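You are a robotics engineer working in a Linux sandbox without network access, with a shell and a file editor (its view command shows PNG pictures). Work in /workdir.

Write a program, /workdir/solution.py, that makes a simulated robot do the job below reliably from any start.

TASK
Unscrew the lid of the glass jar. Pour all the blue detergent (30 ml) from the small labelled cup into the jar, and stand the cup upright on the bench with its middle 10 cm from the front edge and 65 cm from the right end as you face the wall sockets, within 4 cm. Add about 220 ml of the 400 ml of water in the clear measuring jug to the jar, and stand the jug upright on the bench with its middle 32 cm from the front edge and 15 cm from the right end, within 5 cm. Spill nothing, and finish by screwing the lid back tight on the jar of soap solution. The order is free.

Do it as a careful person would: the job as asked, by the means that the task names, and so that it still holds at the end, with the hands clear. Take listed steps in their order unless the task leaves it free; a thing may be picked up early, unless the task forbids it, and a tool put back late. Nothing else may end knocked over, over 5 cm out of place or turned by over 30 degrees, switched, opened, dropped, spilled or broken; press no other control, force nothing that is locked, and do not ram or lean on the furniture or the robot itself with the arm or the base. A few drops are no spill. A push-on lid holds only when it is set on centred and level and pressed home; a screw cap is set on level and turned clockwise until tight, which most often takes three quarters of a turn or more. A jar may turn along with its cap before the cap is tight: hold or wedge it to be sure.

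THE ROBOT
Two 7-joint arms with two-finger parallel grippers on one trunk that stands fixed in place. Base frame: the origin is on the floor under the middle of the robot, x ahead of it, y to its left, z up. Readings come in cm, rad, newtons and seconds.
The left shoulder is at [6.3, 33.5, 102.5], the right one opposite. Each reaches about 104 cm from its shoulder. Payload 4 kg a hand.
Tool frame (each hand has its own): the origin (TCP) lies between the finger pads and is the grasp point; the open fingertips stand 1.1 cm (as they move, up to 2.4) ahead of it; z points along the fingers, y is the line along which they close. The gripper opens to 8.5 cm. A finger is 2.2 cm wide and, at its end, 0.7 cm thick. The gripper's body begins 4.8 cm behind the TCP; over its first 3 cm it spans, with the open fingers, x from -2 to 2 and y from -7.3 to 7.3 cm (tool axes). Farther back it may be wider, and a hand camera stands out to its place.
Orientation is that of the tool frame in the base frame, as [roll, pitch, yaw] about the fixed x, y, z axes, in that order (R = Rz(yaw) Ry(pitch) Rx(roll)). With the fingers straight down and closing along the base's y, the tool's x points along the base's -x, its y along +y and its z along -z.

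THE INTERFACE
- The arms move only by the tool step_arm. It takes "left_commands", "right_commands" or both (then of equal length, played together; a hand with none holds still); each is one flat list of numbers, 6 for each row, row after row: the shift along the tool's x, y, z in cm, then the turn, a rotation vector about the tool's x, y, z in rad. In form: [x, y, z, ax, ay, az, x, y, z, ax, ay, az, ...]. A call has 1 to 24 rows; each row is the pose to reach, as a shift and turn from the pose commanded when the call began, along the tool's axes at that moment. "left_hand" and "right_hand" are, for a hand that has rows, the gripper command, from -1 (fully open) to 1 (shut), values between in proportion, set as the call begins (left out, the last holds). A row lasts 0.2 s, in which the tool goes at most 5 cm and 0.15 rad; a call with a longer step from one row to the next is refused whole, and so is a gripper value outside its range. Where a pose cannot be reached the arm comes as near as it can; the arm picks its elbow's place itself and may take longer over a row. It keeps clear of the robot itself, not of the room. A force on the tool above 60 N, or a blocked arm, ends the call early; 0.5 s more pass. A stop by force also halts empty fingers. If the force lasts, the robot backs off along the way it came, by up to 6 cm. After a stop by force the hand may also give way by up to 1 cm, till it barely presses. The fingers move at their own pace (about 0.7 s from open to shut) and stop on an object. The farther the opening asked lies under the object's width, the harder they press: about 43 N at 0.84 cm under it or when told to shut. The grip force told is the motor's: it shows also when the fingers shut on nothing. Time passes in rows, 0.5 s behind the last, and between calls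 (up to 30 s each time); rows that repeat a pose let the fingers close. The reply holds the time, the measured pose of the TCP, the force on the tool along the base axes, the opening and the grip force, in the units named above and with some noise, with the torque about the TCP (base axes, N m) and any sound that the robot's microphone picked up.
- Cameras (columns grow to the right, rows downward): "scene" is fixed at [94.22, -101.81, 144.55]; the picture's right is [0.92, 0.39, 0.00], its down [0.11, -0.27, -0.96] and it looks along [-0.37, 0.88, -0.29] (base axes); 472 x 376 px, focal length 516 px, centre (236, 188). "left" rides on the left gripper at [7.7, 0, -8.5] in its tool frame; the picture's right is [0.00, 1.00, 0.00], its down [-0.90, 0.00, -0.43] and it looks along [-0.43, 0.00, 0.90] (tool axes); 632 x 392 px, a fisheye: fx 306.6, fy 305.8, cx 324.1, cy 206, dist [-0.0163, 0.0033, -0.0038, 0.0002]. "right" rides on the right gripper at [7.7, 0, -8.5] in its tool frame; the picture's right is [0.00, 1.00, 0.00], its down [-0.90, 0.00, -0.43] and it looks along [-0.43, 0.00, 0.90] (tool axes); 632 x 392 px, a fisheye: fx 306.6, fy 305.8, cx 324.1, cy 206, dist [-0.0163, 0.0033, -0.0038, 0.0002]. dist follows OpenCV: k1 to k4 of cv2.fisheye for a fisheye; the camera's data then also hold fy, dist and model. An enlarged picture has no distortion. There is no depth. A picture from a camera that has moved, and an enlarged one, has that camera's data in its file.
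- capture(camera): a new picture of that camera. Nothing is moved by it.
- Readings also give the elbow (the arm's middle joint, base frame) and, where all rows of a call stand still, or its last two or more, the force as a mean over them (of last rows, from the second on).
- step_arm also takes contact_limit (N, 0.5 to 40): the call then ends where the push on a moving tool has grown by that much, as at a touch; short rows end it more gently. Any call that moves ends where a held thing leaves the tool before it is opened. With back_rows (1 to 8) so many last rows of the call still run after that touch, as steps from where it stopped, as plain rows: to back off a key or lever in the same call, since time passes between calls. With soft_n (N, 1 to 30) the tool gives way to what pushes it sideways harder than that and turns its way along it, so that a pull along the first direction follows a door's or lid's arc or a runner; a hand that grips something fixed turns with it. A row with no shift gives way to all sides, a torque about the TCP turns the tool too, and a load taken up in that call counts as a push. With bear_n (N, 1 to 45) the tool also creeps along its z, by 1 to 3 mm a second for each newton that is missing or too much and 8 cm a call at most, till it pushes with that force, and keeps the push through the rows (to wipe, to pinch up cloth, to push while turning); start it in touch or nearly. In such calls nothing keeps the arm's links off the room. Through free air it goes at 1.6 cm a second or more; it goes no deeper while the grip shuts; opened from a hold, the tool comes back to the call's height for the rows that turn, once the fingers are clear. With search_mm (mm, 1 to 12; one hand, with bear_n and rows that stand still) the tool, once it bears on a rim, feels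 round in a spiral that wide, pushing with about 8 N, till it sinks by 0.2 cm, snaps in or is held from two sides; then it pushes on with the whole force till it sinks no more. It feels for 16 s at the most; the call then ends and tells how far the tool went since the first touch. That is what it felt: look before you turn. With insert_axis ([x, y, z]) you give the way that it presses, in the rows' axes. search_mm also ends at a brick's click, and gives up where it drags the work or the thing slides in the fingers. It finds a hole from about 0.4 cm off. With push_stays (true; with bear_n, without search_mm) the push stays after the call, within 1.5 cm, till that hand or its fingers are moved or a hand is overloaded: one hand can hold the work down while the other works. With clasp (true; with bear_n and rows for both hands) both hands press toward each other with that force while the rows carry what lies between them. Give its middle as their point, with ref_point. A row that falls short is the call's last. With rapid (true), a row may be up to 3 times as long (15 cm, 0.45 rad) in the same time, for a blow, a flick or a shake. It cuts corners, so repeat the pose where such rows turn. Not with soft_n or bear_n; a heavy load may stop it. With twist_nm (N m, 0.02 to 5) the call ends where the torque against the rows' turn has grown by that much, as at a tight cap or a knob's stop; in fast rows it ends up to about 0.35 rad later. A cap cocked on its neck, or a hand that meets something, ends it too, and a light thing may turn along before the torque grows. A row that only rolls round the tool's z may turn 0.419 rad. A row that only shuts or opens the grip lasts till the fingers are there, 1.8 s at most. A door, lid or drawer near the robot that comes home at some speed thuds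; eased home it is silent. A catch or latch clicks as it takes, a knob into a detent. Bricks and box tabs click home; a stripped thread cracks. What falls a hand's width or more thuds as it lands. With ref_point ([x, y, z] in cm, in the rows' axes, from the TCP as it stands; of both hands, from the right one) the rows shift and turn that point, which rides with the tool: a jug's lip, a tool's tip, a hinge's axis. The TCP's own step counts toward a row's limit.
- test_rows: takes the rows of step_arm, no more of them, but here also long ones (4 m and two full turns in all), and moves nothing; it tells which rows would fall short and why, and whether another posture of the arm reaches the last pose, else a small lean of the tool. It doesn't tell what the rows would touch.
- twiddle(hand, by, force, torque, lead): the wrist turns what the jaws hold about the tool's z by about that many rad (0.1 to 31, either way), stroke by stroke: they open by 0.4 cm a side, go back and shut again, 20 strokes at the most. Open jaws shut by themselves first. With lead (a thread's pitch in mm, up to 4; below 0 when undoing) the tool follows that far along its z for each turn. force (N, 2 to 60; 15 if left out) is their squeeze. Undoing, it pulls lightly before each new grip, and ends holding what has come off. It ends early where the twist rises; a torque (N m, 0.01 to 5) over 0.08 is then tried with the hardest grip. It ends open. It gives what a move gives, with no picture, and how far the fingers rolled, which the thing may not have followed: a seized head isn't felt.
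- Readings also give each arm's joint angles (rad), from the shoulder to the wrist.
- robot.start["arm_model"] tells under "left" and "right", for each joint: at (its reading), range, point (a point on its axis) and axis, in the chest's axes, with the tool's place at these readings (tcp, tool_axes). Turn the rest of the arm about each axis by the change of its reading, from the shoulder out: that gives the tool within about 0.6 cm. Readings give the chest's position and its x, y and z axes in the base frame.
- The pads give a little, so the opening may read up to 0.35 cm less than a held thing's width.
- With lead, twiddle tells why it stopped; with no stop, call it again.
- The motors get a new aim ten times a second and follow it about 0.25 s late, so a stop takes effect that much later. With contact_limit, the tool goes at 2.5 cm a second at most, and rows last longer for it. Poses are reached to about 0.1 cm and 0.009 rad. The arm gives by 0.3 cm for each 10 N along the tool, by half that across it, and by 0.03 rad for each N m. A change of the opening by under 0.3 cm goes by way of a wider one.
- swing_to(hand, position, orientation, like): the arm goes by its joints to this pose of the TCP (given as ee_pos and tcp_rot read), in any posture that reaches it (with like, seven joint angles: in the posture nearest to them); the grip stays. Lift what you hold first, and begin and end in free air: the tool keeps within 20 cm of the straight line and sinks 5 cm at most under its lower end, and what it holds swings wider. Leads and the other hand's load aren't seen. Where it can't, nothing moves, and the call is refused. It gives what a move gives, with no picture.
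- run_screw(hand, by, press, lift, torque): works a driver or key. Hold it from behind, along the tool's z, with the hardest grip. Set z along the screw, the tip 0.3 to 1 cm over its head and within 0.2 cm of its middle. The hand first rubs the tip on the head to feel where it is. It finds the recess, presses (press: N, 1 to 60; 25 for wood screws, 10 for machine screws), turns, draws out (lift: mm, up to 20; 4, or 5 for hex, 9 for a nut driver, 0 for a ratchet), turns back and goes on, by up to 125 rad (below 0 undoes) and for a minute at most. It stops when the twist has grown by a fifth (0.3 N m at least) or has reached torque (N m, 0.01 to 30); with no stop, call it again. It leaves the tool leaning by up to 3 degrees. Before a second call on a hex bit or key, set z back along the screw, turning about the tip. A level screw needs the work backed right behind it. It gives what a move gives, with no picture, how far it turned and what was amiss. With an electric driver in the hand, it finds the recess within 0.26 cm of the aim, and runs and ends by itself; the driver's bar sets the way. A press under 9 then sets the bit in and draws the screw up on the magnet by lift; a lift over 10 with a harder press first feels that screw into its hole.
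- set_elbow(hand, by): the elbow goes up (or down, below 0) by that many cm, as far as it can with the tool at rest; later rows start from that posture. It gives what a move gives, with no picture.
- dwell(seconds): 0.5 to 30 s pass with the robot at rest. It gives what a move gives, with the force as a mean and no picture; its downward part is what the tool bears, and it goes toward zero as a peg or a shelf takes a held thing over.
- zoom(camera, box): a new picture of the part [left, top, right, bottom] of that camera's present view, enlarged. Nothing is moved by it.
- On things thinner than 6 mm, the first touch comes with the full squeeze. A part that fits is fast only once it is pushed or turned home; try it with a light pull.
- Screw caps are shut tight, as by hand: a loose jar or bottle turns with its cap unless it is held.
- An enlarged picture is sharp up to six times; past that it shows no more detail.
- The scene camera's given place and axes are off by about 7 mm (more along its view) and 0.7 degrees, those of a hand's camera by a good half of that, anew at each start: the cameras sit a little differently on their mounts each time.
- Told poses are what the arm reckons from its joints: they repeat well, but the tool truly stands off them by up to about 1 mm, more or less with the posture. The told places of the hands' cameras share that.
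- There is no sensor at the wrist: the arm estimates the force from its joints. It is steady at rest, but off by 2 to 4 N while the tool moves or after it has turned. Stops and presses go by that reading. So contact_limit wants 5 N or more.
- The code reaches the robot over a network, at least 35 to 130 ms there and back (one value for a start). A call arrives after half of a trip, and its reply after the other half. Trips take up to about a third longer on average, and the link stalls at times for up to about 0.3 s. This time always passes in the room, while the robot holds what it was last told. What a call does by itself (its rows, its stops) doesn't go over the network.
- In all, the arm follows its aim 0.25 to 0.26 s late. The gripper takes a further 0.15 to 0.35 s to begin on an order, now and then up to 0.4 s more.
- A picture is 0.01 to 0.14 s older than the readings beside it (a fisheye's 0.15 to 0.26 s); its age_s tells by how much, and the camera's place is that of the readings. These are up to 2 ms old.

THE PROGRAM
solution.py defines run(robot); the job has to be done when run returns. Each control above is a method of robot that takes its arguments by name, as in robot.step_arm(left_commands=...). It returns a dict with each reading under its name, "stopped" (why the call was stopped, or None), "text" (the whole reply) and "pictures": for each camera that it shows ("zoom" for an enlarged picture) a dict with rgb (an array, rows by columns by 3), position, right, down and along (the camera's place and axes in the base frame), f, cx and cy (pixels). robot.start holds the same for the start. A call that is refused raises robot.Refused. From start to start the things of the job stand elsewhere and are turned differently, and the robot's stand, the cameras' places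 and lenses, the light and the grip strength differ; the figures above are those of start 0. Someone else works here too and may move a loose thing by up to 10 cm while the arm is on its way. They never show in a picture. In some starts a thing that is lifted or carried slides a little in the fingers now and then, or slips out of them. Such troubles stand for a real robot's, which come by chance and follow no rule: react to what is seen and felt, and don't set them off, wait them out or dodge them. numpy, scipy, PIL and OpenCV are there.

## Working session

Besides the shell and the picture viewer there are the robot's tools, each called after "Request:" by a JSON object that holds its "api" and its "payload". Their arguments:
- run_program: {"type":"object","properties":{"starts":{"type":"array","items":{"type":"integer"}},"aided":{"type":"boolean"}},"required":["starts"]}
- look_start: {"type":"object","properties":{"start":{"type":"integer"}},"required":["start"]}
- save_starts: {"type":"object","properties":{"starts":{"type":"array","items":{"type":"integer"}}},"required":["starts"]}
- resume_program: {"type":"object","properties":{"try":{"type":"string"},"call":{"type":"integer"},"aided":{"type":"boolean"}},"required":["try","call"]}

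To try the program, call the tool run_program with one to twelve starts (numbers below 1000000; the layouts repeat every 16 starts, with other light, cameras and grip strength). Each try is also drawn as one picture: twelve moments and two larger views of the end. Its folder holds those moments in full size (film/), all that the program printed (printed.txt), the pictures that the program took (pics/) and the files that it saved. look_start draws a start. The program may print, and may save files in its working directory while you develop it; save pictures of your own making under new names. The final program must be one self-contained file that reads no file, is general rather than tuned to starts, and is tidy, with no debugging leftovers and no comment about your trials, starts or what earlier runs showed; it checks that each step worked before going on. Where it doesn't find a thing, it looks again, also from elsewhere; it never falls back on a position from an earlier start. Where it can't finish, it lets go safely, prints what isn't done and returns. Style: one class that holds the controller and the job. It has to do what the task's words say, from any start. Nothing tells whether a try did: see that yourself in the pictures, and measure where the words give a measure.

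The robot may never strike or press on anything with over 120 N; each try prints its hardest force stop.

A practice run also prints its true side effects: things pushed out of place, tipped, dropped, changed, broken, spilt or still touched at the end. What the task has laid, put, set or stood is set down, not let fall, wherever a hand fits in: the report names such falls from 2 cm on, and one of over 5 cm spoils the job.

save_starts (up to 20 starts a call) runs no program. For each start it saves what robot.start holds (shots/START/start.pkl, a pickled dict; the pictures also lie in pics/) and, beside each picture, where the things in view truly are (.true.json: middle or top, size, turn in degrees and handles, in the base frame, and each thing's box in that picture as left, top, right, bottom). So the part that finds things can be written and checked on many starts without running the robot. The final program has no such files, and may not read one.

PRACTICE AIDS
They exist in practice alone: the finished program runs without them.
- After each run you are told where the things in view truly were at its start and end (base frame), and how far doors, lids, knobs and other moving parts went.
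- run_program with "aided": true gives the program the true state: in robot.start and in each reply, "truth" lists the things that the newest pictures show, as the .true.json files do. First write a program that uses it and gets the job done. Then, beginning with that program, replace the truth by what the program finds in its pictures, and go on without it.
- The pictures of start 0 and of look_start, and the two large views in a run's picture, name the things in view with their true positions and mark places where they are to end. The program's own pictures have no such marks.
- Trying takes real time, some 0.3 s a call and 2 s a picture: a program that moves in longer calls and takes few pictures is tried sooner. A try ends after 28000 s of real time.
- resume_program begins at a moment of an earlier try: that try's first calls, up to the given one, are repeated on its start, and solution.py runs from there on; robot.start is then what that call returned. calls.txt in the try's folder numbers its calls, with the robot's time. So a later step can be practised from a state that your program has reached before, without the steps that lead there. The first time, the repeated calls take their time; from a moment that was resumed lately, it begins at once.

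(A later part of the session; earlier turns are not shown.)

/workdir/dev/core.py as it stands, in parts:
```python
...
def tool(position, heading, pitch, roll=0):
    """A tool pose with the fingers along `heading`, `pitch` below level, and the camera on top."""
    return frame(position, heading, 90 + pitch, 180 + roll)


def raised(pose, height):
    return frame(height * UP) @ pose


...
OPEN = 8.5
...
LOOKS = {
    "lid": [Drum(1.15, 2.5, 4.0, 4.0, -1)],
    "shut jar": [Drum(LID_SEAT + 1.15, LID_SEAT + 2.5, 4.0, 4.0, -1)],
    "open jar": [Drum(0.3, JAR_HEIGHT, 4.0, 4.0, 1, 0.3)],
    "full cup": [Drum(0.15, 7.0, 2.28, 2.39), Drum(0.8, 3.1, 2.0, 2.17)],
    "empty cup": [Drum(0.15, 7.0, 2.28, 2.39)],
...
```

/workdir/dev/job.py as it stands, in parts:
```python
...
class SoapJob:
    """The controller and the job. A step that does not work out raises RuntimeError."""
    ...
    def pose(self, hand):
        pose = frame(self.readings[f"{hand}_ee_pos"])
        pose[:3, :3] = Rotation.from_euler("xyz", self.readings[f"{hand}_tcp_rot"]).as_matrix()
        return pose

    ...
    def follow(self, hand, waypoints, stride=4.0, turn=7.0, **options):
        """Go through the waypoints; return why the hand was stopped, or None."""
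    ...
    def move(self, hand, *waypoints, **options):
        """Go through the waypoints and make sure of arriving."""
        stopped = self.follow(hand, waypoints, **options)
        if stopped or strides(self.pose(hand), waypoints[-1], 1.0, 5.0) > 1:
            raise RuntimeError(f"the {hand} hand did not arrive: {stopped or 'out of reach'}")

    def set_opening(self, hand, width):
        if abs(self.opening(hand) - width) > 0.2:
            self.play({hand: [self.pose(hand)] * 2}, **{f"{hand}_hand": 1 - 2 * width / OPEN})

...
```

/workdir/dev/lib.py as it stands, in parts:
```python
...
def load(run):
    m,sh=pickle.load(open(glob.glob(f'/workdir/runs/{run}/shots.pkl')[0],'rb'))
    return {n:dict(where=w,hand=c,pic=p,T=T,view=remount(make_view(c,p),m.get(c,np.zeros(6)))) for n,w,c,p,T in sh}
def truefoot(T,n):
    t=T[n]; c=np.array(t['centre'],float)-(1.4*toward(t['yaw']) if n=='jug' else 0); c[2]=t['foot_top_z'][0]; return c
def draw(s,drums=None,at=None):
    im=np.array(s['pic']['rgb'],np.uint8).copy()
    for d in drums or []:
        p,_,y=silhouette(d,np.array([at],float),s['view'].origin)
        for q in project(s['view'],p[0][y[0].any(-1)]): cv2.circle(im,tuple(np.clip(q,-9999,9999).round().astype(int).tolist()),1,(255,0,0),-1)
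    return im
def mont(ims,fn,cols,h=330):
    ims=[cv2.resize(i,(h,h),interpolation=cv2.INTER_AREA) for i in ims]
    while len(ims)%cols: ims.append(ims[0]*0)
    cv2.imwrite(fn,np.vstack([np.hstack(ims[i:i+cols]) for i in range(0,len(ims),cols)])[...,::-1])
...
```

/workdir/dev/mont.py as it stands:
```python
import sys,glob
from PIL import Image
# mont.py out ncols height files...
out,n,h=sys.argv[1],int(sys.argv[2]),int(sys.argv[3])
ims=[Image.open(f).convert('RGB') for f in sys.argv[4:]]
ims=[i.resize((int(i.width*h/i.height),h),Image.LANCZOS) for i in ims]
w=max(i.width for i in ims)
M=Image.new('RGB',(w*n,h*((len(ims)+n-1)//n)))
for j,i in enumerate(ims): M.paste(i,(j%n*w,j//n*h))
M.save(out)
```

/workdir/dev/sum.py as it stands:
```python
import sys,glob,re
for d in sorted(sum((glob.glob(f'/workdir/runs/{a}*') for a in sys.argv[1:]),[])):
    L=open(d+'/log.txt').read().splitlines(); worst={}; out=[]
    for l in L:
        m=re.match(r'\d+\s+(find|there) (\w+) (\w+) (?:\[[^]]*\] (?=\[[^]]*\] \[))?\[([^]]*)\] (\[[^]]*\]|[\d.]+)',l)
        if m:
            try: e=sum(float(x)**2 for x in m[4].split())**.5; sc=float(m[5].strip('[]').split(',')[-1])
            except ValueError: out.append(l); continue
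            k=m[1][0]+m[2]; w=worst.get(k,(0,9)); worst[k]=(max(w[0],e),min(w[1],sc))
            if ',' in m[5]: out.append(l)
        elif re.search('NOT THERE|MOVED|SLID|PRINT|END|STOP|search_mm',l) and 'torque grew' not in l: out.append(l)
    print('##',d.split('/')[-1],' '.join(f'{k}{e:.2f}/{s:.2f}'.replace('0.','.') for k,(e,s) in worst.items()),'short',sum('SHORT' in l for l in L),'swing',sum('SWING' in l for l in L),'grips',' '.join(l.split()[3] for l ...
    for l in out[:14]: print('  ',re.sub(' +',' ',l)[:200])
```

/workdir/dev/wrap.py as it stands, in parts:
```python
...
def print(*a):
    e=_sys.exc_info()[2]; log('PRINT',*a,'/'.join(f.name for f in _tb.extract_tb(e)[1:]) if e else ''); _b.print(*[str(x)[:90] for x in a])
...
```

Request:
{"api": "run_program", "payload": {"starts": [120,128,132,133,134,137,138,139], "aided": true}}

```text
start 120: the program ran to its end; ended at 516 s after 379 calls; force stops 0; side effects: none; picture: runs/021_start120/film.png
truly, at the start (base frame, cm): coin jar middle [61.5, 0.0, 94.2], turned -123.0 degrees; detergent cup middle [59.5, 16.9, 93.5], turned -99.0 degrees; measuring jug middle [58.9, -20.1, 97.2], turned 31.0 degrees; lid middle [61.5, 0.0, 98.7], turned -123.0 degrees; spray bottle trigger middle [73.3, 19.5, 112.5], turned to -0.0 degrees (shut 0.0, open 20.0)
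truly, at the end (base frame, cm): coin jar middle [61.6, 0.1, 94.2], turned -123.0 degrees; detergent cup middle [59.9, 27.0, 93.5], turned -100.0 degrees; measuring jug middle [81.9, -24.7, 97.2], turned -82.0 degrees; spray bottle trigger middle [73.3, 19.5, 112.5], turned to -0.0 degrees (shut 0.0, open 20.0); sponge middle [62.1, 50.0, 91.6]; test stand run key middle [76.7, 38.1, 94.3], slid to -0.0 (shut 0.0, open 0.3); test stand speed knob middle [76.2, 31.5, 93.9], turned to 0.0 degrees (shut 0.0, open 270.0); spray bottle middle [77.0, 19.5, 103.5], turned 0.0 degrees; kitchen scale tare button middle [58.4, 65.5, 91.9], slid to -0.0 (shut 0.0, open 0.2); motor test stand middle [85.0, 39.0, 94.2], turned -90.0 degrees; lid middle [61.6, 0.1, 98.8], turned -98.0 degrees
truly, parts that move: spray bottle trigger turns from 0 (shut) to 20 (open) degrees: -0 at the start, -0 to -0 on the way, -0 at the end; test stand speed knob turns from 0 (shut) to 270 (open) degrees: 0 at the start, 0 to 0 on the way, 0 at the end; bath start key slides from 0 (shut) to 3 (open) mm: -0 at the start, -0 to -0 on the way, -0 at the end; test stand run key slides from 0 (shut) to 3 (open) mm: -0 at the start, -0 to -0 on the way, -0 at the end; test flywheel turns from 0 (shut) to 360 (open) degrees: -0 at the start, -0 to -0 on the way, -0 at the end; right side bench drawer slides from 0 (shut) to 415 (open) mm: 0 at the start, 0 to 0 on the way, 0 at the end; kitchen scale tare button slides from 0 (shut) to 2 (open) mm: -0 at the start, -0 to -0 on the way, -0 at the end
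Setback: the right hand did not arrive: out of reach
Setback: the right hand did not arrive: out of reach
Setback: the right hand finds no free way
Setback: the right hand did not arrive: out of reach
Done, with 220 ml of water in the jar.

start 128: the program ran to its end; ended at 411 s after 278 calls; force stops 0; side effects: none; picture: runs/021_start128/film.png
truly, at the start (base frame, cm): coin jar middle [58.1, -1.2, 94.2], turned -48.0 degrees; detergent cup middle [58.0, 19.7, 93.5], turned -85.0 degrees; measuring jug middle [51.7, -18.7, 97.2], turned -166.0 degrees; lid middle [58.1, -1.2, 98.7], turned -48.0 degrees; spray bottle trigger middle [68.3, 24.5, 112.5], turned to -0.0 degrees (shut 0.0, open 20.0); spray bottle middle [72.0, 24.5, 103.5], turned 0.0 degrees
truly, at the end (base frame, cm): coin jar middle [58.1, -1.2, 94.2], turned -42.0 degrees; detergent cup middle [54.8, 32.0, 93.5], turned -76.0 degrees; measuring jug middle [77.1, -19.5, 97.2], turned -79.0 degrees; spray bottle trigger middle [68.3, 24.5, 112.5], turned to -0.0 degrees (shut 0.0, open 20.0); spray bottle middle [72.0, 24.5, 103.5], turned 0.0 degrees; test stand speed knob middle [71.2, 36.5, 93.9], turned to 0.0 degrees (shut 0.0, open 270.0); sponge middle [57.1, 55.0, 91.6]; motor test stand middle [80.0, 44.0, 94.2], turned -90.0 degrees; lid middle [58.1, -1.2, 98.7], turned 27.0 degrees; bath lid middle [80.0, 8.0, 105.0], turned -90.0 degrees
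truly, parts that move: spray bottle trigger turns from 0 (shut) to 20 (open) degrees: -0 at the start, -0 to -0 on the way, -0 at the end; test stand speed knob turns from 0 (shut) to 270 (open) degrees: 0 at the start, 0 to 0 on the way, 0 at the end; bath start key slides from 0 (shut) to 3 (open) mm: -0 at the start, -0 to -0 on the way, -0 at the end; test stand run key slides from 0 (shut) to 3 (open) mm: -0 at the start, -0 to -0 on the way, -0 at the end; test flywheel turns from 0 (shut) to 360 (open) degrees: -0 at the start, -0 to -0 on the way, -0 at the end; right side bench drawer slides from 0 (shut) to 415 (open) mm: 0 at the start, 0 to 0 on the way, 0 at the end; kitchen scale tare button slides from 0 (shut) to 2 (open) mm: -0 at the start, -0 to -0 on the way, -0 at the end
Done, with 220 ml of water in the jar.

start 132: the program ran to its end; ended at 393 s after 255 calls; force stops 0; side effects: none; picture: runs/021_start132/film.png
truly, at the start (base frame, cm): coin jar middle [64.1, -13.1, 94.2], turned 64.0 degrees; detergent cup middle [64.4, 10.1, 93.5], turned 63.0 degrees; measuring jug middle [62.7, -36.2, 97.2], turned -27.0 degrees; spray bottle trigger middle [73.3, 14.5, 112.5], turned to -0.0 degrees (shut 0.0, open 20.0); lid middle [64.1, -13.1, 98.7], turned 64.0 degrees
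truly, at the end (base frame, cm): coin jar middle [64.3, -12.9, 94.2], turned 64.0 degrees; detergent cup middle [60.1, 22.3, 93.5], turned 54.0 degrees; measuring jug middle [82.4, -29.2, 97.2], turned -79.0 degrees; spray bottle trigger middle [73.3, 14.5, 112.5], turned to -0.0 degrees (shut 0.0, open 20.0); sponge middle [62.1, 45.0, 91.6]; lid middle [64.3, -12.9, 98.7], turned 59.0 degrees; test stand run key middle [76.7, 33.1, 94.3], slid to -0.0 (shut 0.0, open 0.3); test stand speed knob middle [76.2, 26.5, 93.9], turned to 0.0 degrees (shut 0.0, open 270.0); kitchen scale tare button middle [58.4, 60.5, 91.9], slid to -0.0 (shut 0.0, open 0.2); test flywheel middle [85.0, 34.0, 100.0], turned to -0.0 degrees (shut 0.0, open 360.0); spray bottle middle [77.0, 14.5, 103.5], turned 0.0 degrees; motor test stand middle [85.0, 34.0, 94.2], turned -90.0 degrees; kitchen scale middle [67.0, 66.0, 90.9], turned -90.0 degrees
truly, parts that move: spray bottle trigger turns from 0 (shut) to 20 (open) degrees: -0 at the start, -0 to -0 on the way, -0 at the end; test stand speed knob turns from 0 (shut) to 270 (open) degrees: 0 at the start, 0 to 0 on the way, 0 at the end; bath start key slides from 0 (shut) to 3 (open) mm: -0 at the start, -0 to -0 on the way, -0 at the end; test flywheel turns from 0 (shut) to 360 (open) degrees: -0 at the start, -0 to -0 on the way, -0 at the end; test stand run key slides from 0 (shut) to 3 (open) mm: -0 at the start, -0 to -0 on the way, -0 at the end; right side bench drawer slides from 0 (shut) to 415 (open) mm: 0 at the start, 0 to 0 on the way, 0 at the end; kitchen scale tare button slides from 0 (shut) to 2 (open) mm: -0 at the start, -0 to -0 on the way, -0 at the end
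Done, with 220 ml of water in the jar.

start 133: the program ran to its end; ended at 384 s after 260 calls; force stops 0; side effects: none; picture: runs/021_start133/film.png
truly, at the start (base frame, cm): coin jar middle [65.2, -2.1, 94.2], turned 11.0 degrees; detergent cup middle [66.4, 23.7, 93.5], turned -80.0 degrees; side bench top top [87.1, 42.0, 90.0], turned -90.0 degrees; measuring jug middle [67.1, -18.4, 97.2], turned -98.0 degrees; lid middle [65.2, -2.1, 98.7], turned 11.0 degrees
truly, at the end (base frame, cm): coin jar middle [65.3, -2.0, 94.2], turned 12.0 degrees; detergent cup middle [64.9, 32.5, 93.5], turned -97.0 degrees; side bench top top [87.1, 42.0, 90.0], turned -90.0 degrees; measuring jug middle [87.3, -18.9, 97.2], turned -80.0 degrees; spray bottle trigger middle [78.3, 24.5, 112.5], turned to -0.0 degrees (shut 0.0, open 20.0); sponge middle [67.1, 55.0, 91.6]; spray bottle middle [82.0, 24.5, 103.5], turned 0.0 degrees; test stand speed knob middle [81.2, 36.5, 93.9], turned to 0.0 degrees (shut 0.0, open 270.0); test stand run key middle [81.7, 43.1, 94.3], slid to -0.0 (shut 0.0, open 0.3); lid middle [65.3, -2.0, 98.7], turned -31.0 degrees; test flywheel middle [90.0, 44.0, 100.0], turned to -0.0 degrees (shut 0.0, open 360.0)
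truly, parts that move: spray bottle trigger turns from 0 (shut) to 20 (open) degrees: -0 at the start, -0 to -0 on the way, -0 at the end; test stand speed knob turns from 0 (shut) to 270 (open) degrees: 0 at the start, 0 to 0 on the way, 0 at the end; test stand run key slides from 0 (shut) to 3 (open) mm: -0 at the start, -0 to -0 on the way, -0 at the end; bath start key slides from 0 (shut) to 3 (open) mm: -0 at the start, -0 to -0 on the way, -0 at the end; test flywheel turns from 0 (shut) to 360 (open) degrees: -0 at the start, -0 to -0 on the way, -0 at the end; right side bench drawer slides from 0 (shut) to 415 (open) mm: 0 at the start, 0 to 0 on the way, 0 at the end; kitchen scale tare button slides from 0 (shut) to 2 (open) mm: -0 at the start, -0 to -0 on the way, -0 at the end
Done, with 220 ml of water in the jar.

start 134: the program ran to its end; ended at 405 s after 262 calls; force stops 0; side effects: none; picture: runs/021_start134/film.png
truly, at the start (base frame, cm): coin jar middle [62.1, 3.0, 94.2], turned -90.0 degrees; detergent cup middle [59.1, 19.5, 93.5], turned 54.0 degrees; measuring jug middle [65.7, -13.9, 97.2], turned -113.0 degrees; lid middle [62.1, 3.0, 98.7], turned -90.0 degrees; spray bottle trigger middle [73.3, 24.5, 112.5], turned to -0.0 degrees (shut 0.0, open 20.0)
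truly, at the end (base frame, cm): coin jar middle [62.1, 2.9, 94.2], turned -89.0 degrees; detergent cup middle [60.2, 31.8, 93.5], turned 54.0 degrees; measuring jug middle [82.4, -19.7, 97.2], turned -80.0 degrees; spray bottle trigger middle [73.3, 24.5, 112.5], turned to -0.0 degrees (shut 0.0, open 20.0); spray bottle middle [77.0, 24.5, 103.5], turned 0.0 degrees; test stand speed knob middle [76.2, 36.5, 93.9], turned to 0.0 degrees (shut 0.0, open 270.0); sponge middle [62.1, 55.0, 91.6]; test flywheel middle [85.0, 44.0, 100.0], turned to -0.0 degrees (shut 0.0, open 360.0); lid middle [62.1, 2.9, 98.7], turned 8.0 degrees; motor test stand middle [85.0, 44.0, 94.2], turned -90.0 degrees
truly, parts that move: spray bottle trigger turns from 0 (shut) to 20 (open) degrees: -0 at the start, -0 to -0 on the way, -0 at the end; test stand speed knob turns from 0 (shut) to 270 (open) degrees: 0 at the start, 0 to 0 on the way, 0 at the end; bath start key slides from 0 (shut) to 3 (open) mm: -0 at the start, -0 to -0 on the way, -0 at the end; test flywheel turns from 0 (shut) to 360 (open) degrees: -0 at the start, -0 to -0 on the way, -0 at the end; right side bench drawer slides from 0 (shut) to 415 (open) mm: 0 at the start, 0 to 0 on the way, 0 at the end; kitchen scale tare button slides from 0 (shut) to 2 (open) mm: -0 at the start, -0 to -0 on the way, -0 at the end; test stand run key slides from 0 (shut) to 3 (open) mm: -0 at the start, -0 to -0 on the way, -0 at the end
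Done, with 220 ml of water in the jar.

start 137: the program ran to its end; ended at 376 s after 254 calls; force stops 0; side effects: none; picture: runs/021_start137/film.png
truly, at the start (base frame, cm): coin jar middle [61.7, -12.5, 94.2], turned -63.0 degrees; detergent cup middle [63.7, 9.0, 93.5], turned -34.0 degrees; measuring jug middle [63.2, -36.2, 97.2], turned -172.0 degrees; lid middle [61.7, -12.5, 98.7], turned -63.0 degrees; spray bottle trigger middle [73.3, 14.5, 112.5], turned to -0.0 degrees (shut 0.0, open 20.0)
truly, at the end (base frame, cm): coin jar middle [61.7, -12.5, 94.2], turned -63.0 degrees; detergent cup middle [59.5, 21.9, 93.5], turned -46.0 degrees; measuring jug middle [81.1, -29.7, 97.2], turned -81.0 degrees; spray bottle trigger middle [73.3, 14.5, 112.5], turned to -0.0 degrees (shut 0.0, open 20.0); sponge middle [62.1, 45.0, 91.6]; lid middle [61.7, -12.5, 98.7], turned 26.0 degrees; test stand run key middle [76.7, 33.1, 94.3], slid to -0.0 (shut 0.0, open 0.3); test stand speed knob middle [76.2, 26.5, 93.9], turned to 0.0 degrees (shut 0.0, open 270.0); test flywheel middle [85.0, 34.0, 100.0], turned to -0.0 degrees (shut 0.0, open 360.0); kitchen scale tare button middle [58.4, 60.5, 91.9], slid to -0.0 (shut 0.0, open 0.2); spray bottle middle [77.0, 14.5, 103.5], turned 0.0 degrees; motor test stand middle [85.0, 34.0, 94.2], turned -90.0 degrees; kitchen scale middle [67.0, 66.0, 90.9], turned -90.0 degrees
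truly, parts that move: spray bottle trigger turns from 0 (shut) to 20 (open) degrees: -0 at the start, -0 to -0 on the way, -0 at the end; test stand speed knob turns from 0 (shut) to 270 (open) degrees: 0 at the start, 0 to 0 on the way, 0 at the end; test stand run key slides from 0 (shut) to 3 (open) mm: -0 at the start, -0 to -0 on the way, -0 at the end; bath start key slides from 0 (shut) to 3 (open) mm: -0 at the start, -0 to -0 on the way, -0 at the end; test flywheel turns from 0 (shut) to 360 (open) degrees: -0 at the start, -0 to -0 on the way, -0 at the end; right side bench drawer slides from 0 (shut) to 415 (open) mm: 0 at the start, 0 to 0 on the way, 0 at the end; kitchen scale tare button slides from 0 (shut) to 2 (open) mm: -0 at the start, -0 to -0 on the way, -0 at the end
Done, with 220 ml of water in the jar.

start 138: the program ran to its end; ended at 381 s after 258 calls; force stops 0; side effects: none; picture: runs/021_start138/film.png
truly, at the start (base frame, cm): coin jar middle [62.8, 6.0, 94.2], turned -134.0 degrees; detergent cup middle [61.0, 21.2, 93.5], turned 141.0 degrees; measuring jug middle [62.4, -27.4, 97.2], turned 177.0 degrees; lid middle [62.8, 6.0, 98.7], turned -134.0 degrees; spray bottle trigger middle [73.3, 24.5, 112.5], turned to -0.0 degrees (shut 0.0, open 20.0)
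truly, at the end (base frame, cm): coin jar middle [63.0, 6.1, 94.2], turned -133.0 degrees; detergent cup middle [59.5, 32.5, 93.5], turned 131.0 degrees; measuring jug middle [81.8, -19.1, 97.2], turned -80.0 degrees; spray bottle trigger middle [73.3, 24.5, 112.5], turned to -0.0 degrees (shut 0.0, open 20.0); spray bottle middle [77.0, 24.5, 103.5], turned 0.0 degrees; test stand speed knob middle [76.2, 36.5, 93.9], turned to 0.0 degrees (shut 0.0, open 270.0); sponge middle [62.1, 55.0, 91.6]; lid middle [63.0, 6.1, 98.7], turned -114.0 degrees; test flywheel middle [85.0, 44.0, 100.0], turned to -0.0 degrees (shut 0.0, open 360.0); motor test stand middle [85.0, 44.0, 94.2], turned -90.0 degrees
truly, parts that move: spray bottle trigger turns from 0 (shut) to 20 (open) degrees: -0 at the start, -0 to -0 on the way, -0 at the end; test stand speed knob turns from 0 (shut) to 270 (open) degrees: 0 at the start, 0 to 0 on the way, 0 at the end; test stand run key slides from 0 (shut) to 3 (open) mm: -0 at the start, -0 to -0 on the way, -0 at the end; bath start key slides from 0 (shut) to 3 (open) mm: -0 at the start, -0 to -0 on the way, -0 at the end; test flywheel turns from 0 (shut) to 360 (open) degrees: -0 at the start, -0 to -0 on the way, -0 at the end; right side bench drawer slides from 0 (shut) to 415 (open) mm: 0 at the start, 0 to 0 on the way, 0 at the end; kitchen scale tare button slides from 0 (shut) to 2 (open) mm: -0 at the start, -0 to -0 on the way, -0 at the end
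Done, with 220 ml of water in the jar.

start 139: the program ran to its end; ended at 369 s after 250 calls; force stops 0; side effects: none; picture: runs/021_start139/film.png
truly, at the start (base frame, cm): coin jar middle [58.0, -4.3, 94.2], turned 158.0 degrees; detergent cup middle [59.7, 12.9, 93.5], turned 56.0 degrees; measuring jug middle [55.4, -31.2, 97.2], turned 127.0 degrees; spray bottle trigger middle [68.3, 14.5, 112.5], turned to -0.0 degrees (shut 0.0, open 20.0); lid middle [58.0, -4.3, 98.7], turned 158.0 degrees; spray bottle middle [72.0, 14.5, 103.5], turned 0.0 degrees
truly, at the end (base frame, cm): coin jar middle [57.9, -4.3, 94.2], turned 160.0 degrees; detergent cup middle [54.5, 21.8, 93.5], turned 2.0 degrees; measuring jug middle [76.8, -29.8, 97.2], turned -81.0 degrees; spray bottle trigger middle [68.3, 14.5, 112.5], turned to -0.0 degrees (shut 0.0, open 20.0); sponge middle [57.1, 45.0, 91.6]; test stand run key middle [71.7, 33.1, 94.3], slid to -0.0 (shut 0.0, open 0.3); test stand speed knob middle [71.2, 26.5, 93.9], turned to 0.0 degrees (shut 0.0, open 270.0); test flywheel middle [80.0, 34.0, 100.0], turned to -0.0 degrees (shut 0.0, open 360.0); spray bottle middle [72.0, 14.5, 103.5], turned 0.0 degrees; kitchen scale tare button middle [53.4, 60.5, 91.9], slid to -0.0 (shut 0.0, open 0.2); motor test stand middle [80.0, 34.0, 94.2], turned -90.0 degrees; lid middle [57.9, -4.3, 98.7], turned 171.0 degrees; kitchen scale middle [62.0, 66.0, 90.9], turned -90.0 degrees; bath start key middle [73.2, -7.5, 94.6], slid to -0.0 (shut 0.0, open 0.3)
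truly, parts that move: spray bottle trigger turns from 0 (shut) to 20 (open) degrees: -0 at the start, -0 to -0 on the way, -0 at the end; test stand speed knob turns from 0 (shut) to 270 (open) degrees: 0 at the start, 0 to 0 on the way, 0 at the end; test stand run key slides from 0 (shut) to 3 (open) mm: -0 at the start, -0 to -0 on the way, -0 at the end; bath start key slides from 0 (shut) to 3 (open) mm: -0 at the start, -0 to -0 on the way, -0 at the end; test flywheel turns from 0 (shut) to 360 (open) degrees: -0 at the start, -0 to -0 on the way, -0 at the end; right side bench drawer slides from 0 (shut) to 415 (open) mm: 0 at the start, 0 to 0 on the way, 0 at the end; kitchen scale tare button slides from 0 (shut) to 2 (open) mm: -0 at the start, -0 to -0 on the way, -0 at the end
Done, with 220 ml of water in the jar.
```

```bash
cd /workdir; python3 dev/sum.py 021 | cut -c1-220; grep -h " hold " runs/021_start1{28,33}/log.txt
```

```text
## 021_start120 fcup.17/.76 fjug.22/.79 fjar.22/.55 tjug.33/.42 tjar.27/.56 tcup.23/.72 tlid.29/.78 short 16 swing 2 grips 2.21 2.21 7.8 7.96 4.6 2.21 1.04 7.8 7.96 7.8 lev [1.2  0.75] [1.24 0.73]
   PRINT Setback: the right hand did not arrive: out of reach open_jar/arrange_jug/move
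   PRINT Setback: the right hand did not arrive: out of reach let_go/move
   69 find jug right [ 57.82 -21.01] [-3.43 2.25] [] (array([31.5, 0.5]), -27.0)
   PRINT Setback: the right hand finds no free way look_round/find/find/aim_camera/travel
   80 MOVED jug [62.5, -23.9, 97.2] -27.0 -> [59.0, -29.6, 97.2] -117.0 0 free_hands/rest L [52.98, 35.95, 121.05] R [53.02, -35.97, 121.02]
   95 find jug right [ 59.82 -28.39] [ 0.18 -0.04] [0.81, 0.79] (array([-116.5 , 0.51]), -117.0)
   112 SLID jug [7.46 0.24 5.89] tilt 0 w 2.21 open_jar/arrange_jug
   181 SLID cup [-0.79 -0.2 0.22] tilt 0 w 4.6 pour_detergent/over_jar/confirm/sighting/view
   187 SLID cup [-0.93 0.05 0.18] tilt 125 w 4.6 pour_detergent
   189 SLID cup [-0.8 -0.16 0.22] tilt 0 w 4.6 pour_detergent/over_jar
   264 SLID jug [-5.61 6.18 -0.09] tilt 30 w 1.04 pour_water/pour_stages
   PRINT Setback: the right hand did not arrive: out of reach shut_jar/press_home/move
   PRINT Done, with 220 ml of water in the jar. 
   END 515.9 1131 [ 50. -38.25 90. ] True
## 021_start128 fcup.09/.73 fjug.20/.76 fjar.20/.55 tjug.16/.73 tjar.23/.56 tcup.11/.70 tlid.06/.73 short 0 swing 0 grips 2.2 7.97 8.0 4.68 1.05 7.9 8.0 lev [1.1  0.68] [1.18 0.69]
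   128 SLID cup [-0.53 0.02 -0.27] tilt 125 w 4.56 pour_detergent
   174 NOT THERE jug right [0.97 2.99] 0.28
   PRINT Done, with 220 ml of water in the jar. 
   END 410.8 898 [ 45. -33. 90.] True
## 021_start132 fcup.15/.76 fjug.35/.80 fjar.23/.67 tjug.26/.46 tjar.26/.59 tcup.16/.77 tlid.16/.74 short 0 swing 1 grips 2.2 7.97 7.88 4.61 1.04 7.92 7.84 lev [1.22 0.72] [1.26 0.71]
   80 SLID lid [-0.04 0.1 1.23] tilt 0 w 7.88 open_jar/unscrew
   PRINT Done, with 220 ml of water in the jar. 
   END 393.4 879 [ 50.25 -42.75 90. ] True
## 021_start133 fcup.12/.75 fjug.28/.78 fjar.21/.58 tjug.25/.48 tjar.20/.57 tcup.11/.73 tlid.13/.72 short 0 swing 1 grips 2.16 7.92 7.96 4.67 1.04 7.92 7.88 lev [1.16 0.77] [1.3  0.74]
   128 SLID cup [-0.77 -0.02 -0. ] tilt 2 w 4.64 pour_detergent/over_jar
   228 SLID lid [-0.03 -0.01 1.8 ] tilt 0 w 7.84 shut_jar/screw_on/lower/travel
   PRINT Done, with 220 ml of water in the jar. 
   END 383.6 857 [ 55. -32.5 90. ] True
## 021_start134 fcup.14/.77 fjug.24/.78 fjar.19/.57 tjug.30/.39 tjar.23/.57 tcup.22/.77 tlid.11/.76 short 4 swing 0 grips 2.2 7.84 7.97 4.59 1.05 7.81 7.97 lev [1.2  0.72] [1.2  0.72]
   127 SLID cup [-0.85 0.04 0.31] tilt 55 w 4.59 pour_detergent
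   134 SLID cup [-0.77 -0.21 0.16] tilt 0 w 4.59 stand_cup/stand/put_down/lower/travel
   PRINT Done, with 220 ml of water in the jar. 
   END 405.0 938 [ 50. -33.25 90. ] True
## 021_start137 fcup.17/.74 fjug.09/.77 fjar.17/.64 tjug.39/.53 tjar.15/.61 tcup.09/.73 tlid.31/.75 short 1 swing 1 grips 2.21 7.95 7.99 4.65 1.06 7.95 7.99 lev [1.22 0.71] [1.2  0.69]
   84 SLID lid [-0.19 0.01 1.84] tilt 1 w 7.85 open_jar/unscrew/put_down/lower/travel
   179 SLID jug [-5.59 6.11 -0.46] tilt 2 w 1.06 pour_water/over_jar
   PRINT Done, with 220 ml of water in the jar. 
   END 375.7 871 [ 49.5 -43.25 90. ] True
## 021_start138 fcup.13/.78 fjug.26/.80 fjar.31/.53 tjug.38/.50 tjar.26/.59 tcup.11/.73 tlid.11/.71 short 0 swing 0 grips 2.2 7.92 7.92 4.61 1.04 7.92 7.92 lev [1.2  0.74] [1.2  0.74]
   PRINT Done, with 220 ml of water in the jar. 
   END 381.1 889 [ 49.5 -32.5 90. ] True
## 021_start139 fcup.04/.76 fjug.18/.78 fjar.20/.56 tjug.30/.46 tjar.23/.59 tcup.08/.75 tlid.14/.78 short 0 swing 0 grips 2.21 7.84 7.91 4.65 1.08 7.8 7.89 lev [1.4  0.48] [1.38 0.46]
   78 SLID lid [-0.39 0.03 1.17] tilt 0 w 7.91 open_jar/unscrew
   109 SLID cup [-3.12 -0. 0.88] tilt 2 w 4.65 pour_detergent/take_cup/lift
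   124 SLID cup [-2.88 0.02 0.64] tilt 5 w 4.65 stand_cup/stand/put_down/lower/travel
   169 SLID jug [-5.49 6.27 0.27] tilt 2 w 1.08 pour_water/take_jug/lift
   PRINT Done, with 220 ml of water in the jar. 
   END 368.6 841 [ 44.5 -43.25 90. ] True
94   hold lid seen [-0.13  0.08 -0.31] err [ 0.    0.16 -0.27] tilt 0 0.82
125   hold cup seen [-0.01  0.07  0.  ] err [ 0.1  -0.04 -0.02] tilt 0 0.61
136   hold cup seen [-0.03  0.07  0.21] err [ 0.24 -0.2  -0.13] tilt 4 0.65
200   hold jug seen [0. 0. 0.] err [0.01 0.16 0.25] tilt 1 0
205   hold jug seen [0. 0. 0.] err [0.16 0.08 0.19] tilt 1 0
249   hold lid seen [-0.06  0.02 -0.23] err [-0.1   0.03 -0.11] tilt 0 0.69
92   hold lid seen [ 0.09  0.35 -0.41] err [ 0.1   0.26 -0.34] tilt 0 0.79
123   hold cup seen [0.01 0.09 0.01] err [ 0.1  -0.06 -0.03] tilt 2 0.66
134   hold cup seen [ 0.04 -0.07 -0.12] err [ 0.2  -0.09 -0.15] tilt 2 0.68
182   hold jug seen [0. 0. 0.] err [-0.01  0.02  0.2 ] tilt 1 0
187   hold jug seen [0. 0. 0.] err [-0.05  0.01  0.16] tilt 1 0
230   hold lid seen [-0.12  0.11 -1.01] err [-0.09  0.19 -0.35] tilt 0 0.83
```

```bash
cd /workdir; sed -n '/STEP shut_jar/,/STEP last/p' runs/021_start120/log.txt | cut -c1-170; sed -n '5,12p' runs/021_start120/log.txt | cut -c1-200; grep " hold " runs/021_start139/log.txt;  cd dev; python3 - <<'E'
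exec(open('lib.py').read())
ims=[]
S=load('021_start139'); ns=[n for n,s in S.items() if 'contents' in s['where'] or 'check_hold' in s['where']]; print(ns)
for n in ns: ims.append(draw(S[n]))
S=load('021_start133'); 
for n in (92,230): ims.append(draw(S[n],LOOKS['lid'],truefoot(S[n]['T'],'lid')))
mont(ims,'/tmp/m.png',4,380)
E
```

```text
279 STEP shut_jar t 374.4 real 829
288   there jar left [ 0.01 -0.24] 0.91
291   there jar left [ 0.01 -0.18] 0.93
293    inhand jar [-0.6  -0.19  0.01] tilt 0 w 7.8 shut_jar/hold_jar/close_on/set_opening
293   grip jar 7.8 24.8 [ 0.63  0.83 -0.15  2.2  -0.41 -1.33  0.15]
297   there jar right [ 0.16 -0.11] 0.89
304   there lid right [ 0.23 -0.18] 0.78
306    inhand lid [-0.26  0.01  1.19] tilt 0 w 7.96 shut_jar/take_lid/close_on/set_opening
306   grip lid 7.96 24.4 [ 0.37  0.72  0.04  1.19 -0.03  1.23 -1.02]
311   hold lid seen [-0.23 -0.11 -0.33] err [ 0.04 -0.02 -0.2 ] tilt 0 0.82
313    press {'bear_n': 5, 'twist_nm': 0.8} [60.39, -0.75, 100.05] [-3.138, -0.004, -0.695] [-2.1, -1.5, 5.0] [-0.15, 0.23, 0.06]  [97.5, 100.1]
314    heard snap shut_jar/screw_on
314    press {'bear_n': 17} [60.36, -0.79, 99.72] [-3.136, -0.005, -0.698] [-4.9, -2.6, 15.1] [-0.4, 0.16, -0.08]  [97.5, 100.1]
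315    STOP stopped in row 3 (right hand): the torque grew by the amount asked; the commanded pose is now the measured one shut_jar/screw_on
315    press {'bear_n': 8, 'twist_nm': 0.4} [60.36, -0.82, 99.71] [-3.141, -0.007, -0.731] [-1.4, -1.0, -1.4] [-0.07, -0.12, -0.24] stopped in row 3 (right hand): the tor
316    heard pop shut_jar/screw_on/let_go/set_opening
316    inhand lid [ 3.93 -0.12 -0.8 ] tilt 0 w 7.8 shut_jar/screw_on/let_go/set_opening
320    heard snap shut_jar/press_home
321    press {'bear_n': 28} [60.17, -0.67, 102.47] [-3.122, 0.0, -1.056] [-5.6, -2.2, 27.7] [-0.24, -0.14, -0.09]  [97.6, 100.1]
PRINT Setback: the right hand did not arrive: out of reach shut_jar/press_home/move
333   find cup left [59.94 26.83] [ 0.04 -0.17] [0.8] 
340   find jug right [ 81.78 -23.33] [ 0.07 -0.02] [0.8] (array([-82.  ,   0.49]), -82.0)
344   find jar right [60.21 -0.62] [ 0.11 -0.02] [0.87] 
352   there jar left [ 0.16 -0.15] 0.86
355   there jar left [ 0.1  -0.07] 0.81
357    inhand jar [-0.61 -0.14  0.07] tilt 0 w 7.8 shut_jar/hold_jar/close_on/set_opening
357    inhand lid [ 3.92 -0.11 -0.73] tilt 0 w 7.8 shut_jar/hold_jar/close_on/set_opening
357   grip jar 7.8 24.7 [ 0.67  0.82 -0.08  2.2  -0.39 -1.31  0.1 ]
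360 STEP last_check t 492.0 real 1094
30 STEP open_jar t 38.5 real 98
50   there jug right [ 0.09 -0.24] 0.47
52    inhand jug [8.79 0.13 3.44] tilt 0 w 2.21 open_jar/arrange_jug/close_on/set_opening
52   grip handle 2.21 25.2 [ 0.83  0.8   1.32  1.25 -1.01  1.43 -2.23]
PRINT Setback: the right hand did not arrive: out of reach open_jar/arrange_jug/move
PRINT Setback: the right hand did not arrive: out of reach let_go/move
59   find cup left [59.49 16.82] [-0.01 -0.08] [0.77] 
62    SHORT right hand would fall short: row 2, 3 (row 2: joint 6, 7 at its end (1 is at the shoulder); short by 11.0 cm and 2.356 rad; another posture of the arm reaches t look_round/find/aim_camera/
84   hold lid seen [-0.28  0.13 -0.29] err [-0.03 -0.09 -0.2 ] tilt 0 0.79
115   hold cup seen [ 0.   -0.05 -2.41] err [-0.03 -0.03  0.01] tilt 1 0.55
126   hold cup seen [ 0.11 -0.15 -0.16] err [ 0.14 -0.29 -0.46] tilt 5 0.66
173   hold jug seen [0. 0. 0.] err [-0.09  0.13  0.43] tilt 1 0
178   hold jug seen [0. 0. 0.] err [-0.07  0.15  0.36] tilt 2 0
221   hold lid seen [-0.17 -0.15 -0.27] err [-0.06 -0.13 -0.18] tilt 0 0.86
[84, 115, 122, 126, 147, 221]
```

View /tmp/m.png

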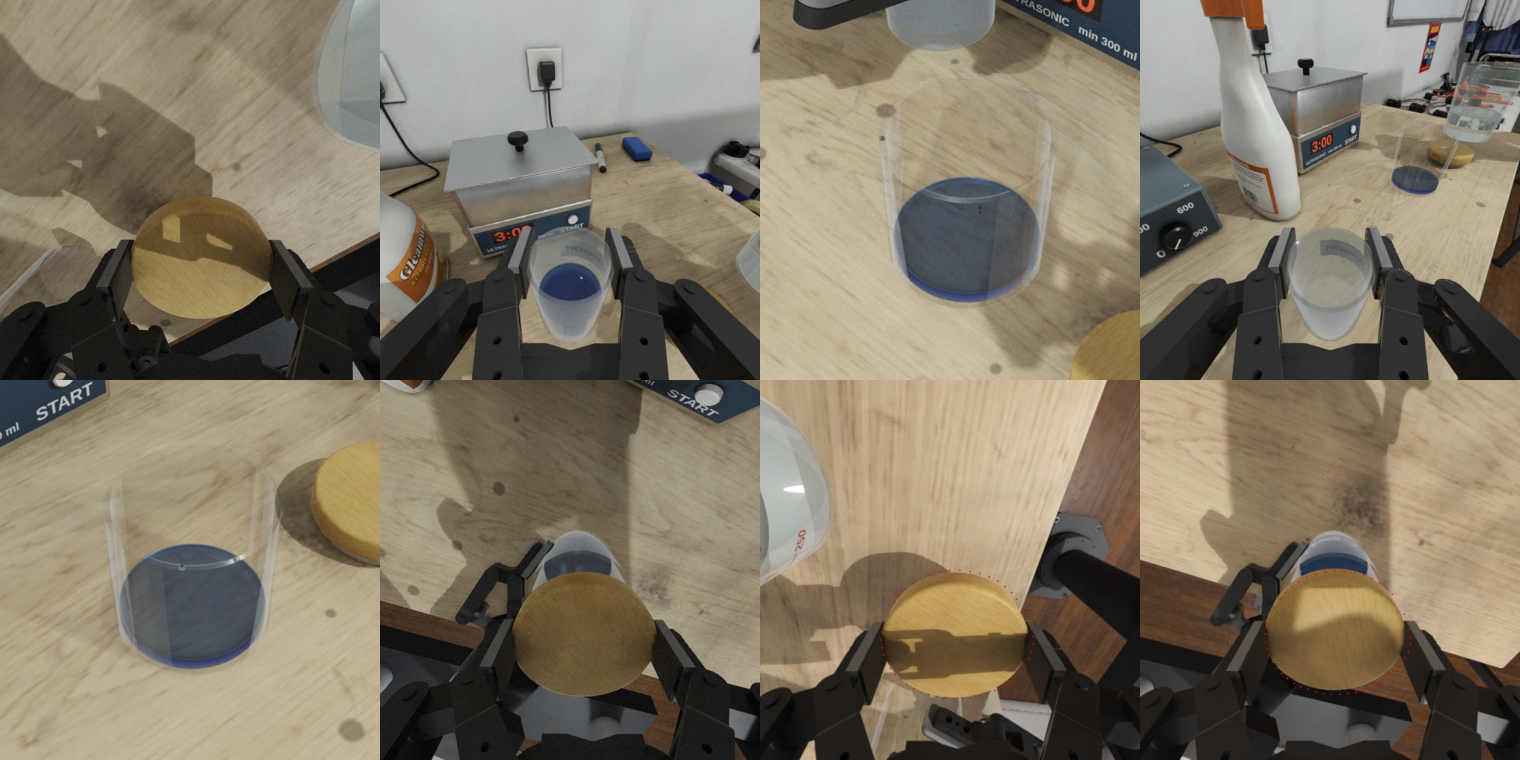

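```bash
cd /workdir; sed -n '312,324p' runs/021_start120/calls.txt | cut -c1-140; cat > dev/x1.py <<'E'
def run(robot):
    np.set_printoptions(precision=2,suppress=True)
    robot.start.setdefault('pictures',{})
    j=SoapJob(robot); out=open('log.txt','w',buffering=1); k=[0]
    call=j.call
    def c(control,**a):
        r=call(control,**a)
        t=[t for t in r.get('truth') or [] if t['name']=='lid']
        if control!='zoom': print(control[:5],{x:y for x,y in a.items() if 'comm' not in x},r['clock'],r['right_ee_pos'][2],r['right_contact_force'],r.get('heard'),(r['stopped'] or '')[8:16],t and (t[0]['centre'],t[0]['foot_top_z'],t[0]['tilt'],t[0]['yaw']),file=out)
        return r
    j.call=c
    def pic(tag):
        j.call('dwell',seconds=1.5); k[0]+=1; print('PIC',k[0],tag,file=out)
        cv2.imwrite(f'z{k[0]}.png',np.array(j.call('zoom',camera='left',box=[184,100,464,300])['pictures']['zoom']['rgb'],np.uint8)[...,::-1])
    above=j.pose('right'); above=tool((above[0,3],above[1,3],104),-60,90)
    def press(n,hold=6):
        j.move('right',above); j.set_opening('right',0)
        j.follow('right',[raised(above,-2.5)],stride=0.1,contact_limit=5)
        if n: j.follow('right',[j.pose('right')]*hold,bear_n=n)
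        j.follow('right',[raised(j.pose('right'),2)]); pic(f'pressed {n}')
    def tug():
        j.move('right',above); j.set_opening('right',OPEN); j.move('right',raised(above,-4.1),stride=1); j.set_opening('right',0)
        j.follow('right',[raised(j.pose('right'),0.6)],stride=0.1); j.follow('right',[raised(j.pose('right'),-0.55)],stride=0.1); j.set_opening('right',OPEN); j.move('right',above); pic('tugged')
    pic('popped'); press(0); press(14); press(28); tug(); press(45); tug()
E
cat dev/core.py dev/job.py dev/x1.py > solution.py
```

```text
312 422.8 s step_arm
313 425.2 s step_arm
314 426.9 s step_arm
315 428.1 s step_arm
316 429.2 s step_arm
317 430.6 s step_arm
318 431.7 s step_arm
319 433.5 s step_arm
320 436.1 s step_arm
321 437.8 s step_arm
322 438.6 s step_arm
323 438.6 s test_rows
324 442.0 s step_arm
```

Request:
{"api": "resume_program", "payload": {"try": "021_start120", "call": 317, "aided": true}}

```text
start 120: the program crashed; ended at 490 s after 38 calls; force stops 0; side effects: coin jar is still touched; picture: runs/022_start120/film.png
truly, at the start (base frame, cm): coin jar middle [61.5, 0.0, 94.2], turned -123.0 degrees; detergent cup middle [59.5, 16.9, 93.5], turned -99.0 degrees; measuring jug middle [58.9, -20.1, 97.2], turned 31.0 degrees; lid middle [61.5, 0.0, 98.7], turned -123.0 degrees; spray bottle trigger middle [73.3, 19.5, 112.5], turned to -0.0 degrees (shut 0.0, open 20.0)
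truly, at the end (base frame, cm): coin jar middle [60.1, -0.6, 94.2], turned -123.0 degrees; detergent cup middle [59.9, 27.0, 93.5], turned -100.0 degrees; measuring jug middle [81.9, -24.7, 97.2], turned -82.0 degrees; lid middle [60.1, -0.6, 98.7], turned -98.0 degrees; bath start key middle [78.2, -2.5, 94.6], slid to -0.0 (shut 0.0, open 0.3); right side bench drawer middle [69.4, 4.1, 77.8], slid to 0.0 (shut 0.0, open 41.5); bath lid middle [85.0, 3.0, 105.0], turned -90.0 degrees; ultrasonic bath middle [85.0, 3.0, 96.8], turned -90.0 degrees; spray bottle trigger middle [73.3, 19.5, 112.5], turned to -0.0 degrees (shut 0.0, open 20.0); spray bottle middle [77.0, 19.5, 103.5], turned 0.0 degrees; test stand speed knob middle [76.2, 31.5, 93.9], turned to 0.0 degrees (shut 0.0, open 270.0); test stand run key middle [76.7, 38.1, 94.3], slid to -0.0 (shut 0.0, open 0.3)
truly, parts that move: spray bottle trigger turns from 0 (shut) to 20 (open) degrees: -0 at the start, -0 to -0 on the way, -0 at the end; test stand speed knob turns from 0 (shut) to 270 (open) degrees: 0 at the start, 0 to 0 on the way, 0 at the end; bath start key slides from 0 (shut) to 3 (open) mm: -0 at the start, -0 to -0 on the way, -0 at the end; right side bench drawer slides from 0 (shut) to 415 (open) mm: 0 at the start, 0 to 0 on the way, 0 at the end; kitchen scale tare button slides from 0 (shut) to 2 (open) mm: -0 at the start, -0 to -0 on the way, -0 at the end; test stand run key slides from 0 (shut) to 3 (open) mm: -0 at the start, -0 to -0 on the way, -0 at the end
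Traceback (most recent call last):
  File "solution.py", line 1164, in run
    pic('popped'); press(0); press(14); press(28); tug(); press(45); tug()
                                                                     ~~~^^
  File "solution.py", line 1162, in tug
    j.move('right',above); j.set_opening('right',OPEN); j.move('right',raised(above,-4.1),stride=1); j.set_opening('right',0)
    ~~~~~~^^^^^^^^^^^^^^^
  File "solution.py", line 484, in move
    raise RuntimeError(f"the {hand} hand did not arrive: {stopped or 'out of reach'}")
RuntimeError: the right hand did not arrive: out of reach
```

```bash
cd /workdir; d=$(ls -d runs/022*); cat $d/log.txt | cut -c1-170; python3 dev/mont.py /tmp/m.png 4 270 $d/z?.png
```

```text
dwell {'seconds': 1.5} 432.6 104.7 [0.2, 0.8, -3.2] None  ([60.1, -0.6, 98.8], [97.6, 100.1], 0, -99.0)
PIC 1 popped
step_ {} 433.9 104.01 [0.3, 0.5, -2.4] None  ([60.1, -0.6, 98.8], [97.6, 100.1], 0, -99.0)
step_ {'right_hand': 1.0} 435.8 104.03 [0.5, 1.0, -3.1] None  ([60.1, -0.5, 98.8], [97.6, 100.1], 0, -99.0)
step_ {'contact_limit': 5} 440.4 102.49 [0.0, -0.6, 1.8] snap in row 2 ([60.1, -0.5, 98.8], [97.6, 100.1], 0, -99.0)
step_ {} 441.3 104.46 [-0.6, 0.8, 0.7] None  ([60.1, -0.5, 98.8], [97.6, 100.1], 0, -99.0)
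dwell {'seconds': 1.5} 443.3 104.49 [-0.1, 0.4, 0.7] None  ([60.1, -0.5, 98.8], [97.6, 100.1], 0, -99.0)
PIC 2 pressed 0
step_ {} 444.2 104.02 [-0.9, 0.2, 1.2] None  ([60.1, -0.5, 98.8], [97.6, 100.1], 0, -99.0)
step_ {'contact_limit': 5} 448.8 102.49 [0.0, -1.4, 1.1] None in row 2 ([60.1, -0.5, 98.8], [97.6, 100.1], 0, -99.0)
step_ {'bear_n': 14} 450.5 102.48 [-1.0, -2.3, 13.4] None  ([60.1, -0.5, 98.8], [97.6, 100.1], 0, -99.0)
step_ {} 451.3 103.46 [0.3, -1.8, -0.6] None  ([60.1, -0.5, 98.8], [97.6, 100.1], 0, -99.0)
dwell {'seconds': 1.5} 453.3 103.46 [0.1, -1.9, -1.0] None  ([60.1, -0.5, 98.8], [97.6, 100.1], 0, -99.0)
PIC 3 pressed 14
step_ {} 454.2 104.0 [0.1, -1.6, -1.0] None  ([60.1, -0.5, 98.8], [97.6, 100.1], 0, -99.0)
step_ {'contact_limit': 5} 458.8 102.49 [1.9, 1.0, 1.2] None in row 2 ([60.1, -0.5, 98.8], [97.6, 100.1], 0, -99.0)
step_ {'bear_n': 28} 460.5 102.47 [-1.4, -1.4, 28.1] None  ([60.2, -0.5, 98.8], [97.5, 100.1], 0, -99.0)
step_ {} 461.3 102.48 [1.3, -0.8, 3.4] None  ([60.1, -0.5, 98.8], [97.6, 100.1], 0, -99.0)
dwell {'seconds': 1.5} 463.3 102.48 [2.0, -0.3, 2.9] None  ([60.1, -0.5, 98.8], [97.6, 100.1], 0, -99.0)
PIC 4 pressed 28
step_ {} 464.2 103.78 [1.4, 1.5, -0.1] None  ([60.1, -0.5, 98.8], [97.6, 100.1], 0, -99.0)
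step_ {'right_hand': -1.0} 465.9 103.77 [1.9, 1.3, 0.5] None  ([60.1, -0.5, 98.8], [97.6, 100.1], 0, -99.0)
step_ {} 467.3 99.94 [0.7, 1.0, 1.3] None  ([60.1, -0.5, 98.8], [97.6, 100.1], 0, -99.0)
step_ {'right_hand': 1.0} 469.1 99.94 [0.7, 1.1, 1.3] None  ([60.1, -0.5, 98.8], [97.6, 100.1], 0, -99.0)
step_ {} 470.8 100.5 [1.4, 0.8, 0.7] pop  ([60.3, -0.5, 99.4], [98.1, 100.7], 0, -99.0)
step_ {} 472.6 99.99 [1.3, 0.5, 1.1] None  ([60.2, -0.5, 98.9], [97.6, 100.1], 0, -99.0)
step_ {'right_hand': -1.0} 473.8 99.99 [1.8, 1.0, 1.4] None  ([60.2, -0.5, 98.8], [97.6, 100.1], 0, -98.0)
step_ {} 474.7 103.9 [-0.5, 0.7, 1.1] None  ([60.2, -0.5, 98.8], [97.6, 100.1], 0, -98.0)
dwell {'seconds': 1.5} 476.8 104.01 [-0.6, 0.5, 1.6] None  ([60.2, -0.6, 98.8], [97.6, 100.1], 0, -98.0)
PIC 5 tugged
step_ {} 477.6 103.96 [-1.6, 1.5, 0.9] None  ([60.2, -0.6, 98.8], [97.6, 100.1], 0, -98.0)
step_ {'right_hand': 1.0} 480.0 103.97 [0.0, 0.3, -0.5] None  ([60.2, -0.6, 98.8], [97.6, 100.1], 0, -98.0)
step_ {'contact_limit': 5} 484.3 102.48 [0.5, -0.2, 3.3] None in row 1 ([60.2, -0.6, 98.8], [97.6, 100.1], 0, -98.0)
step_ {'bear_n': 45} 486.0 102.36 [-5.4, -4.1, 41.3] snap  ([60.1, -0.6, 98.7], [97.4, 100.0], 0, -98.0)
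step_ {} 486.8 102.37 [-1.3, -1.5, 17.4] None  ([60.1, -0.6, 98.7], [97.4, 100.0], 0, -98.0)
dwell {'seconds': 1.5} 488.8 102.37 [-0.6, -0.4, 16.9] None  ([60.1, -0.6, 98.7], [97.4, 100.0], 0, -98.0)
PIC 6 pressed 45
step_ {} 489.6 102.94 [0.5, 0.0, 2.2] None  ([60.1, -0.6, 98.7], [97.4, 100.0], 0, -98.0)
```

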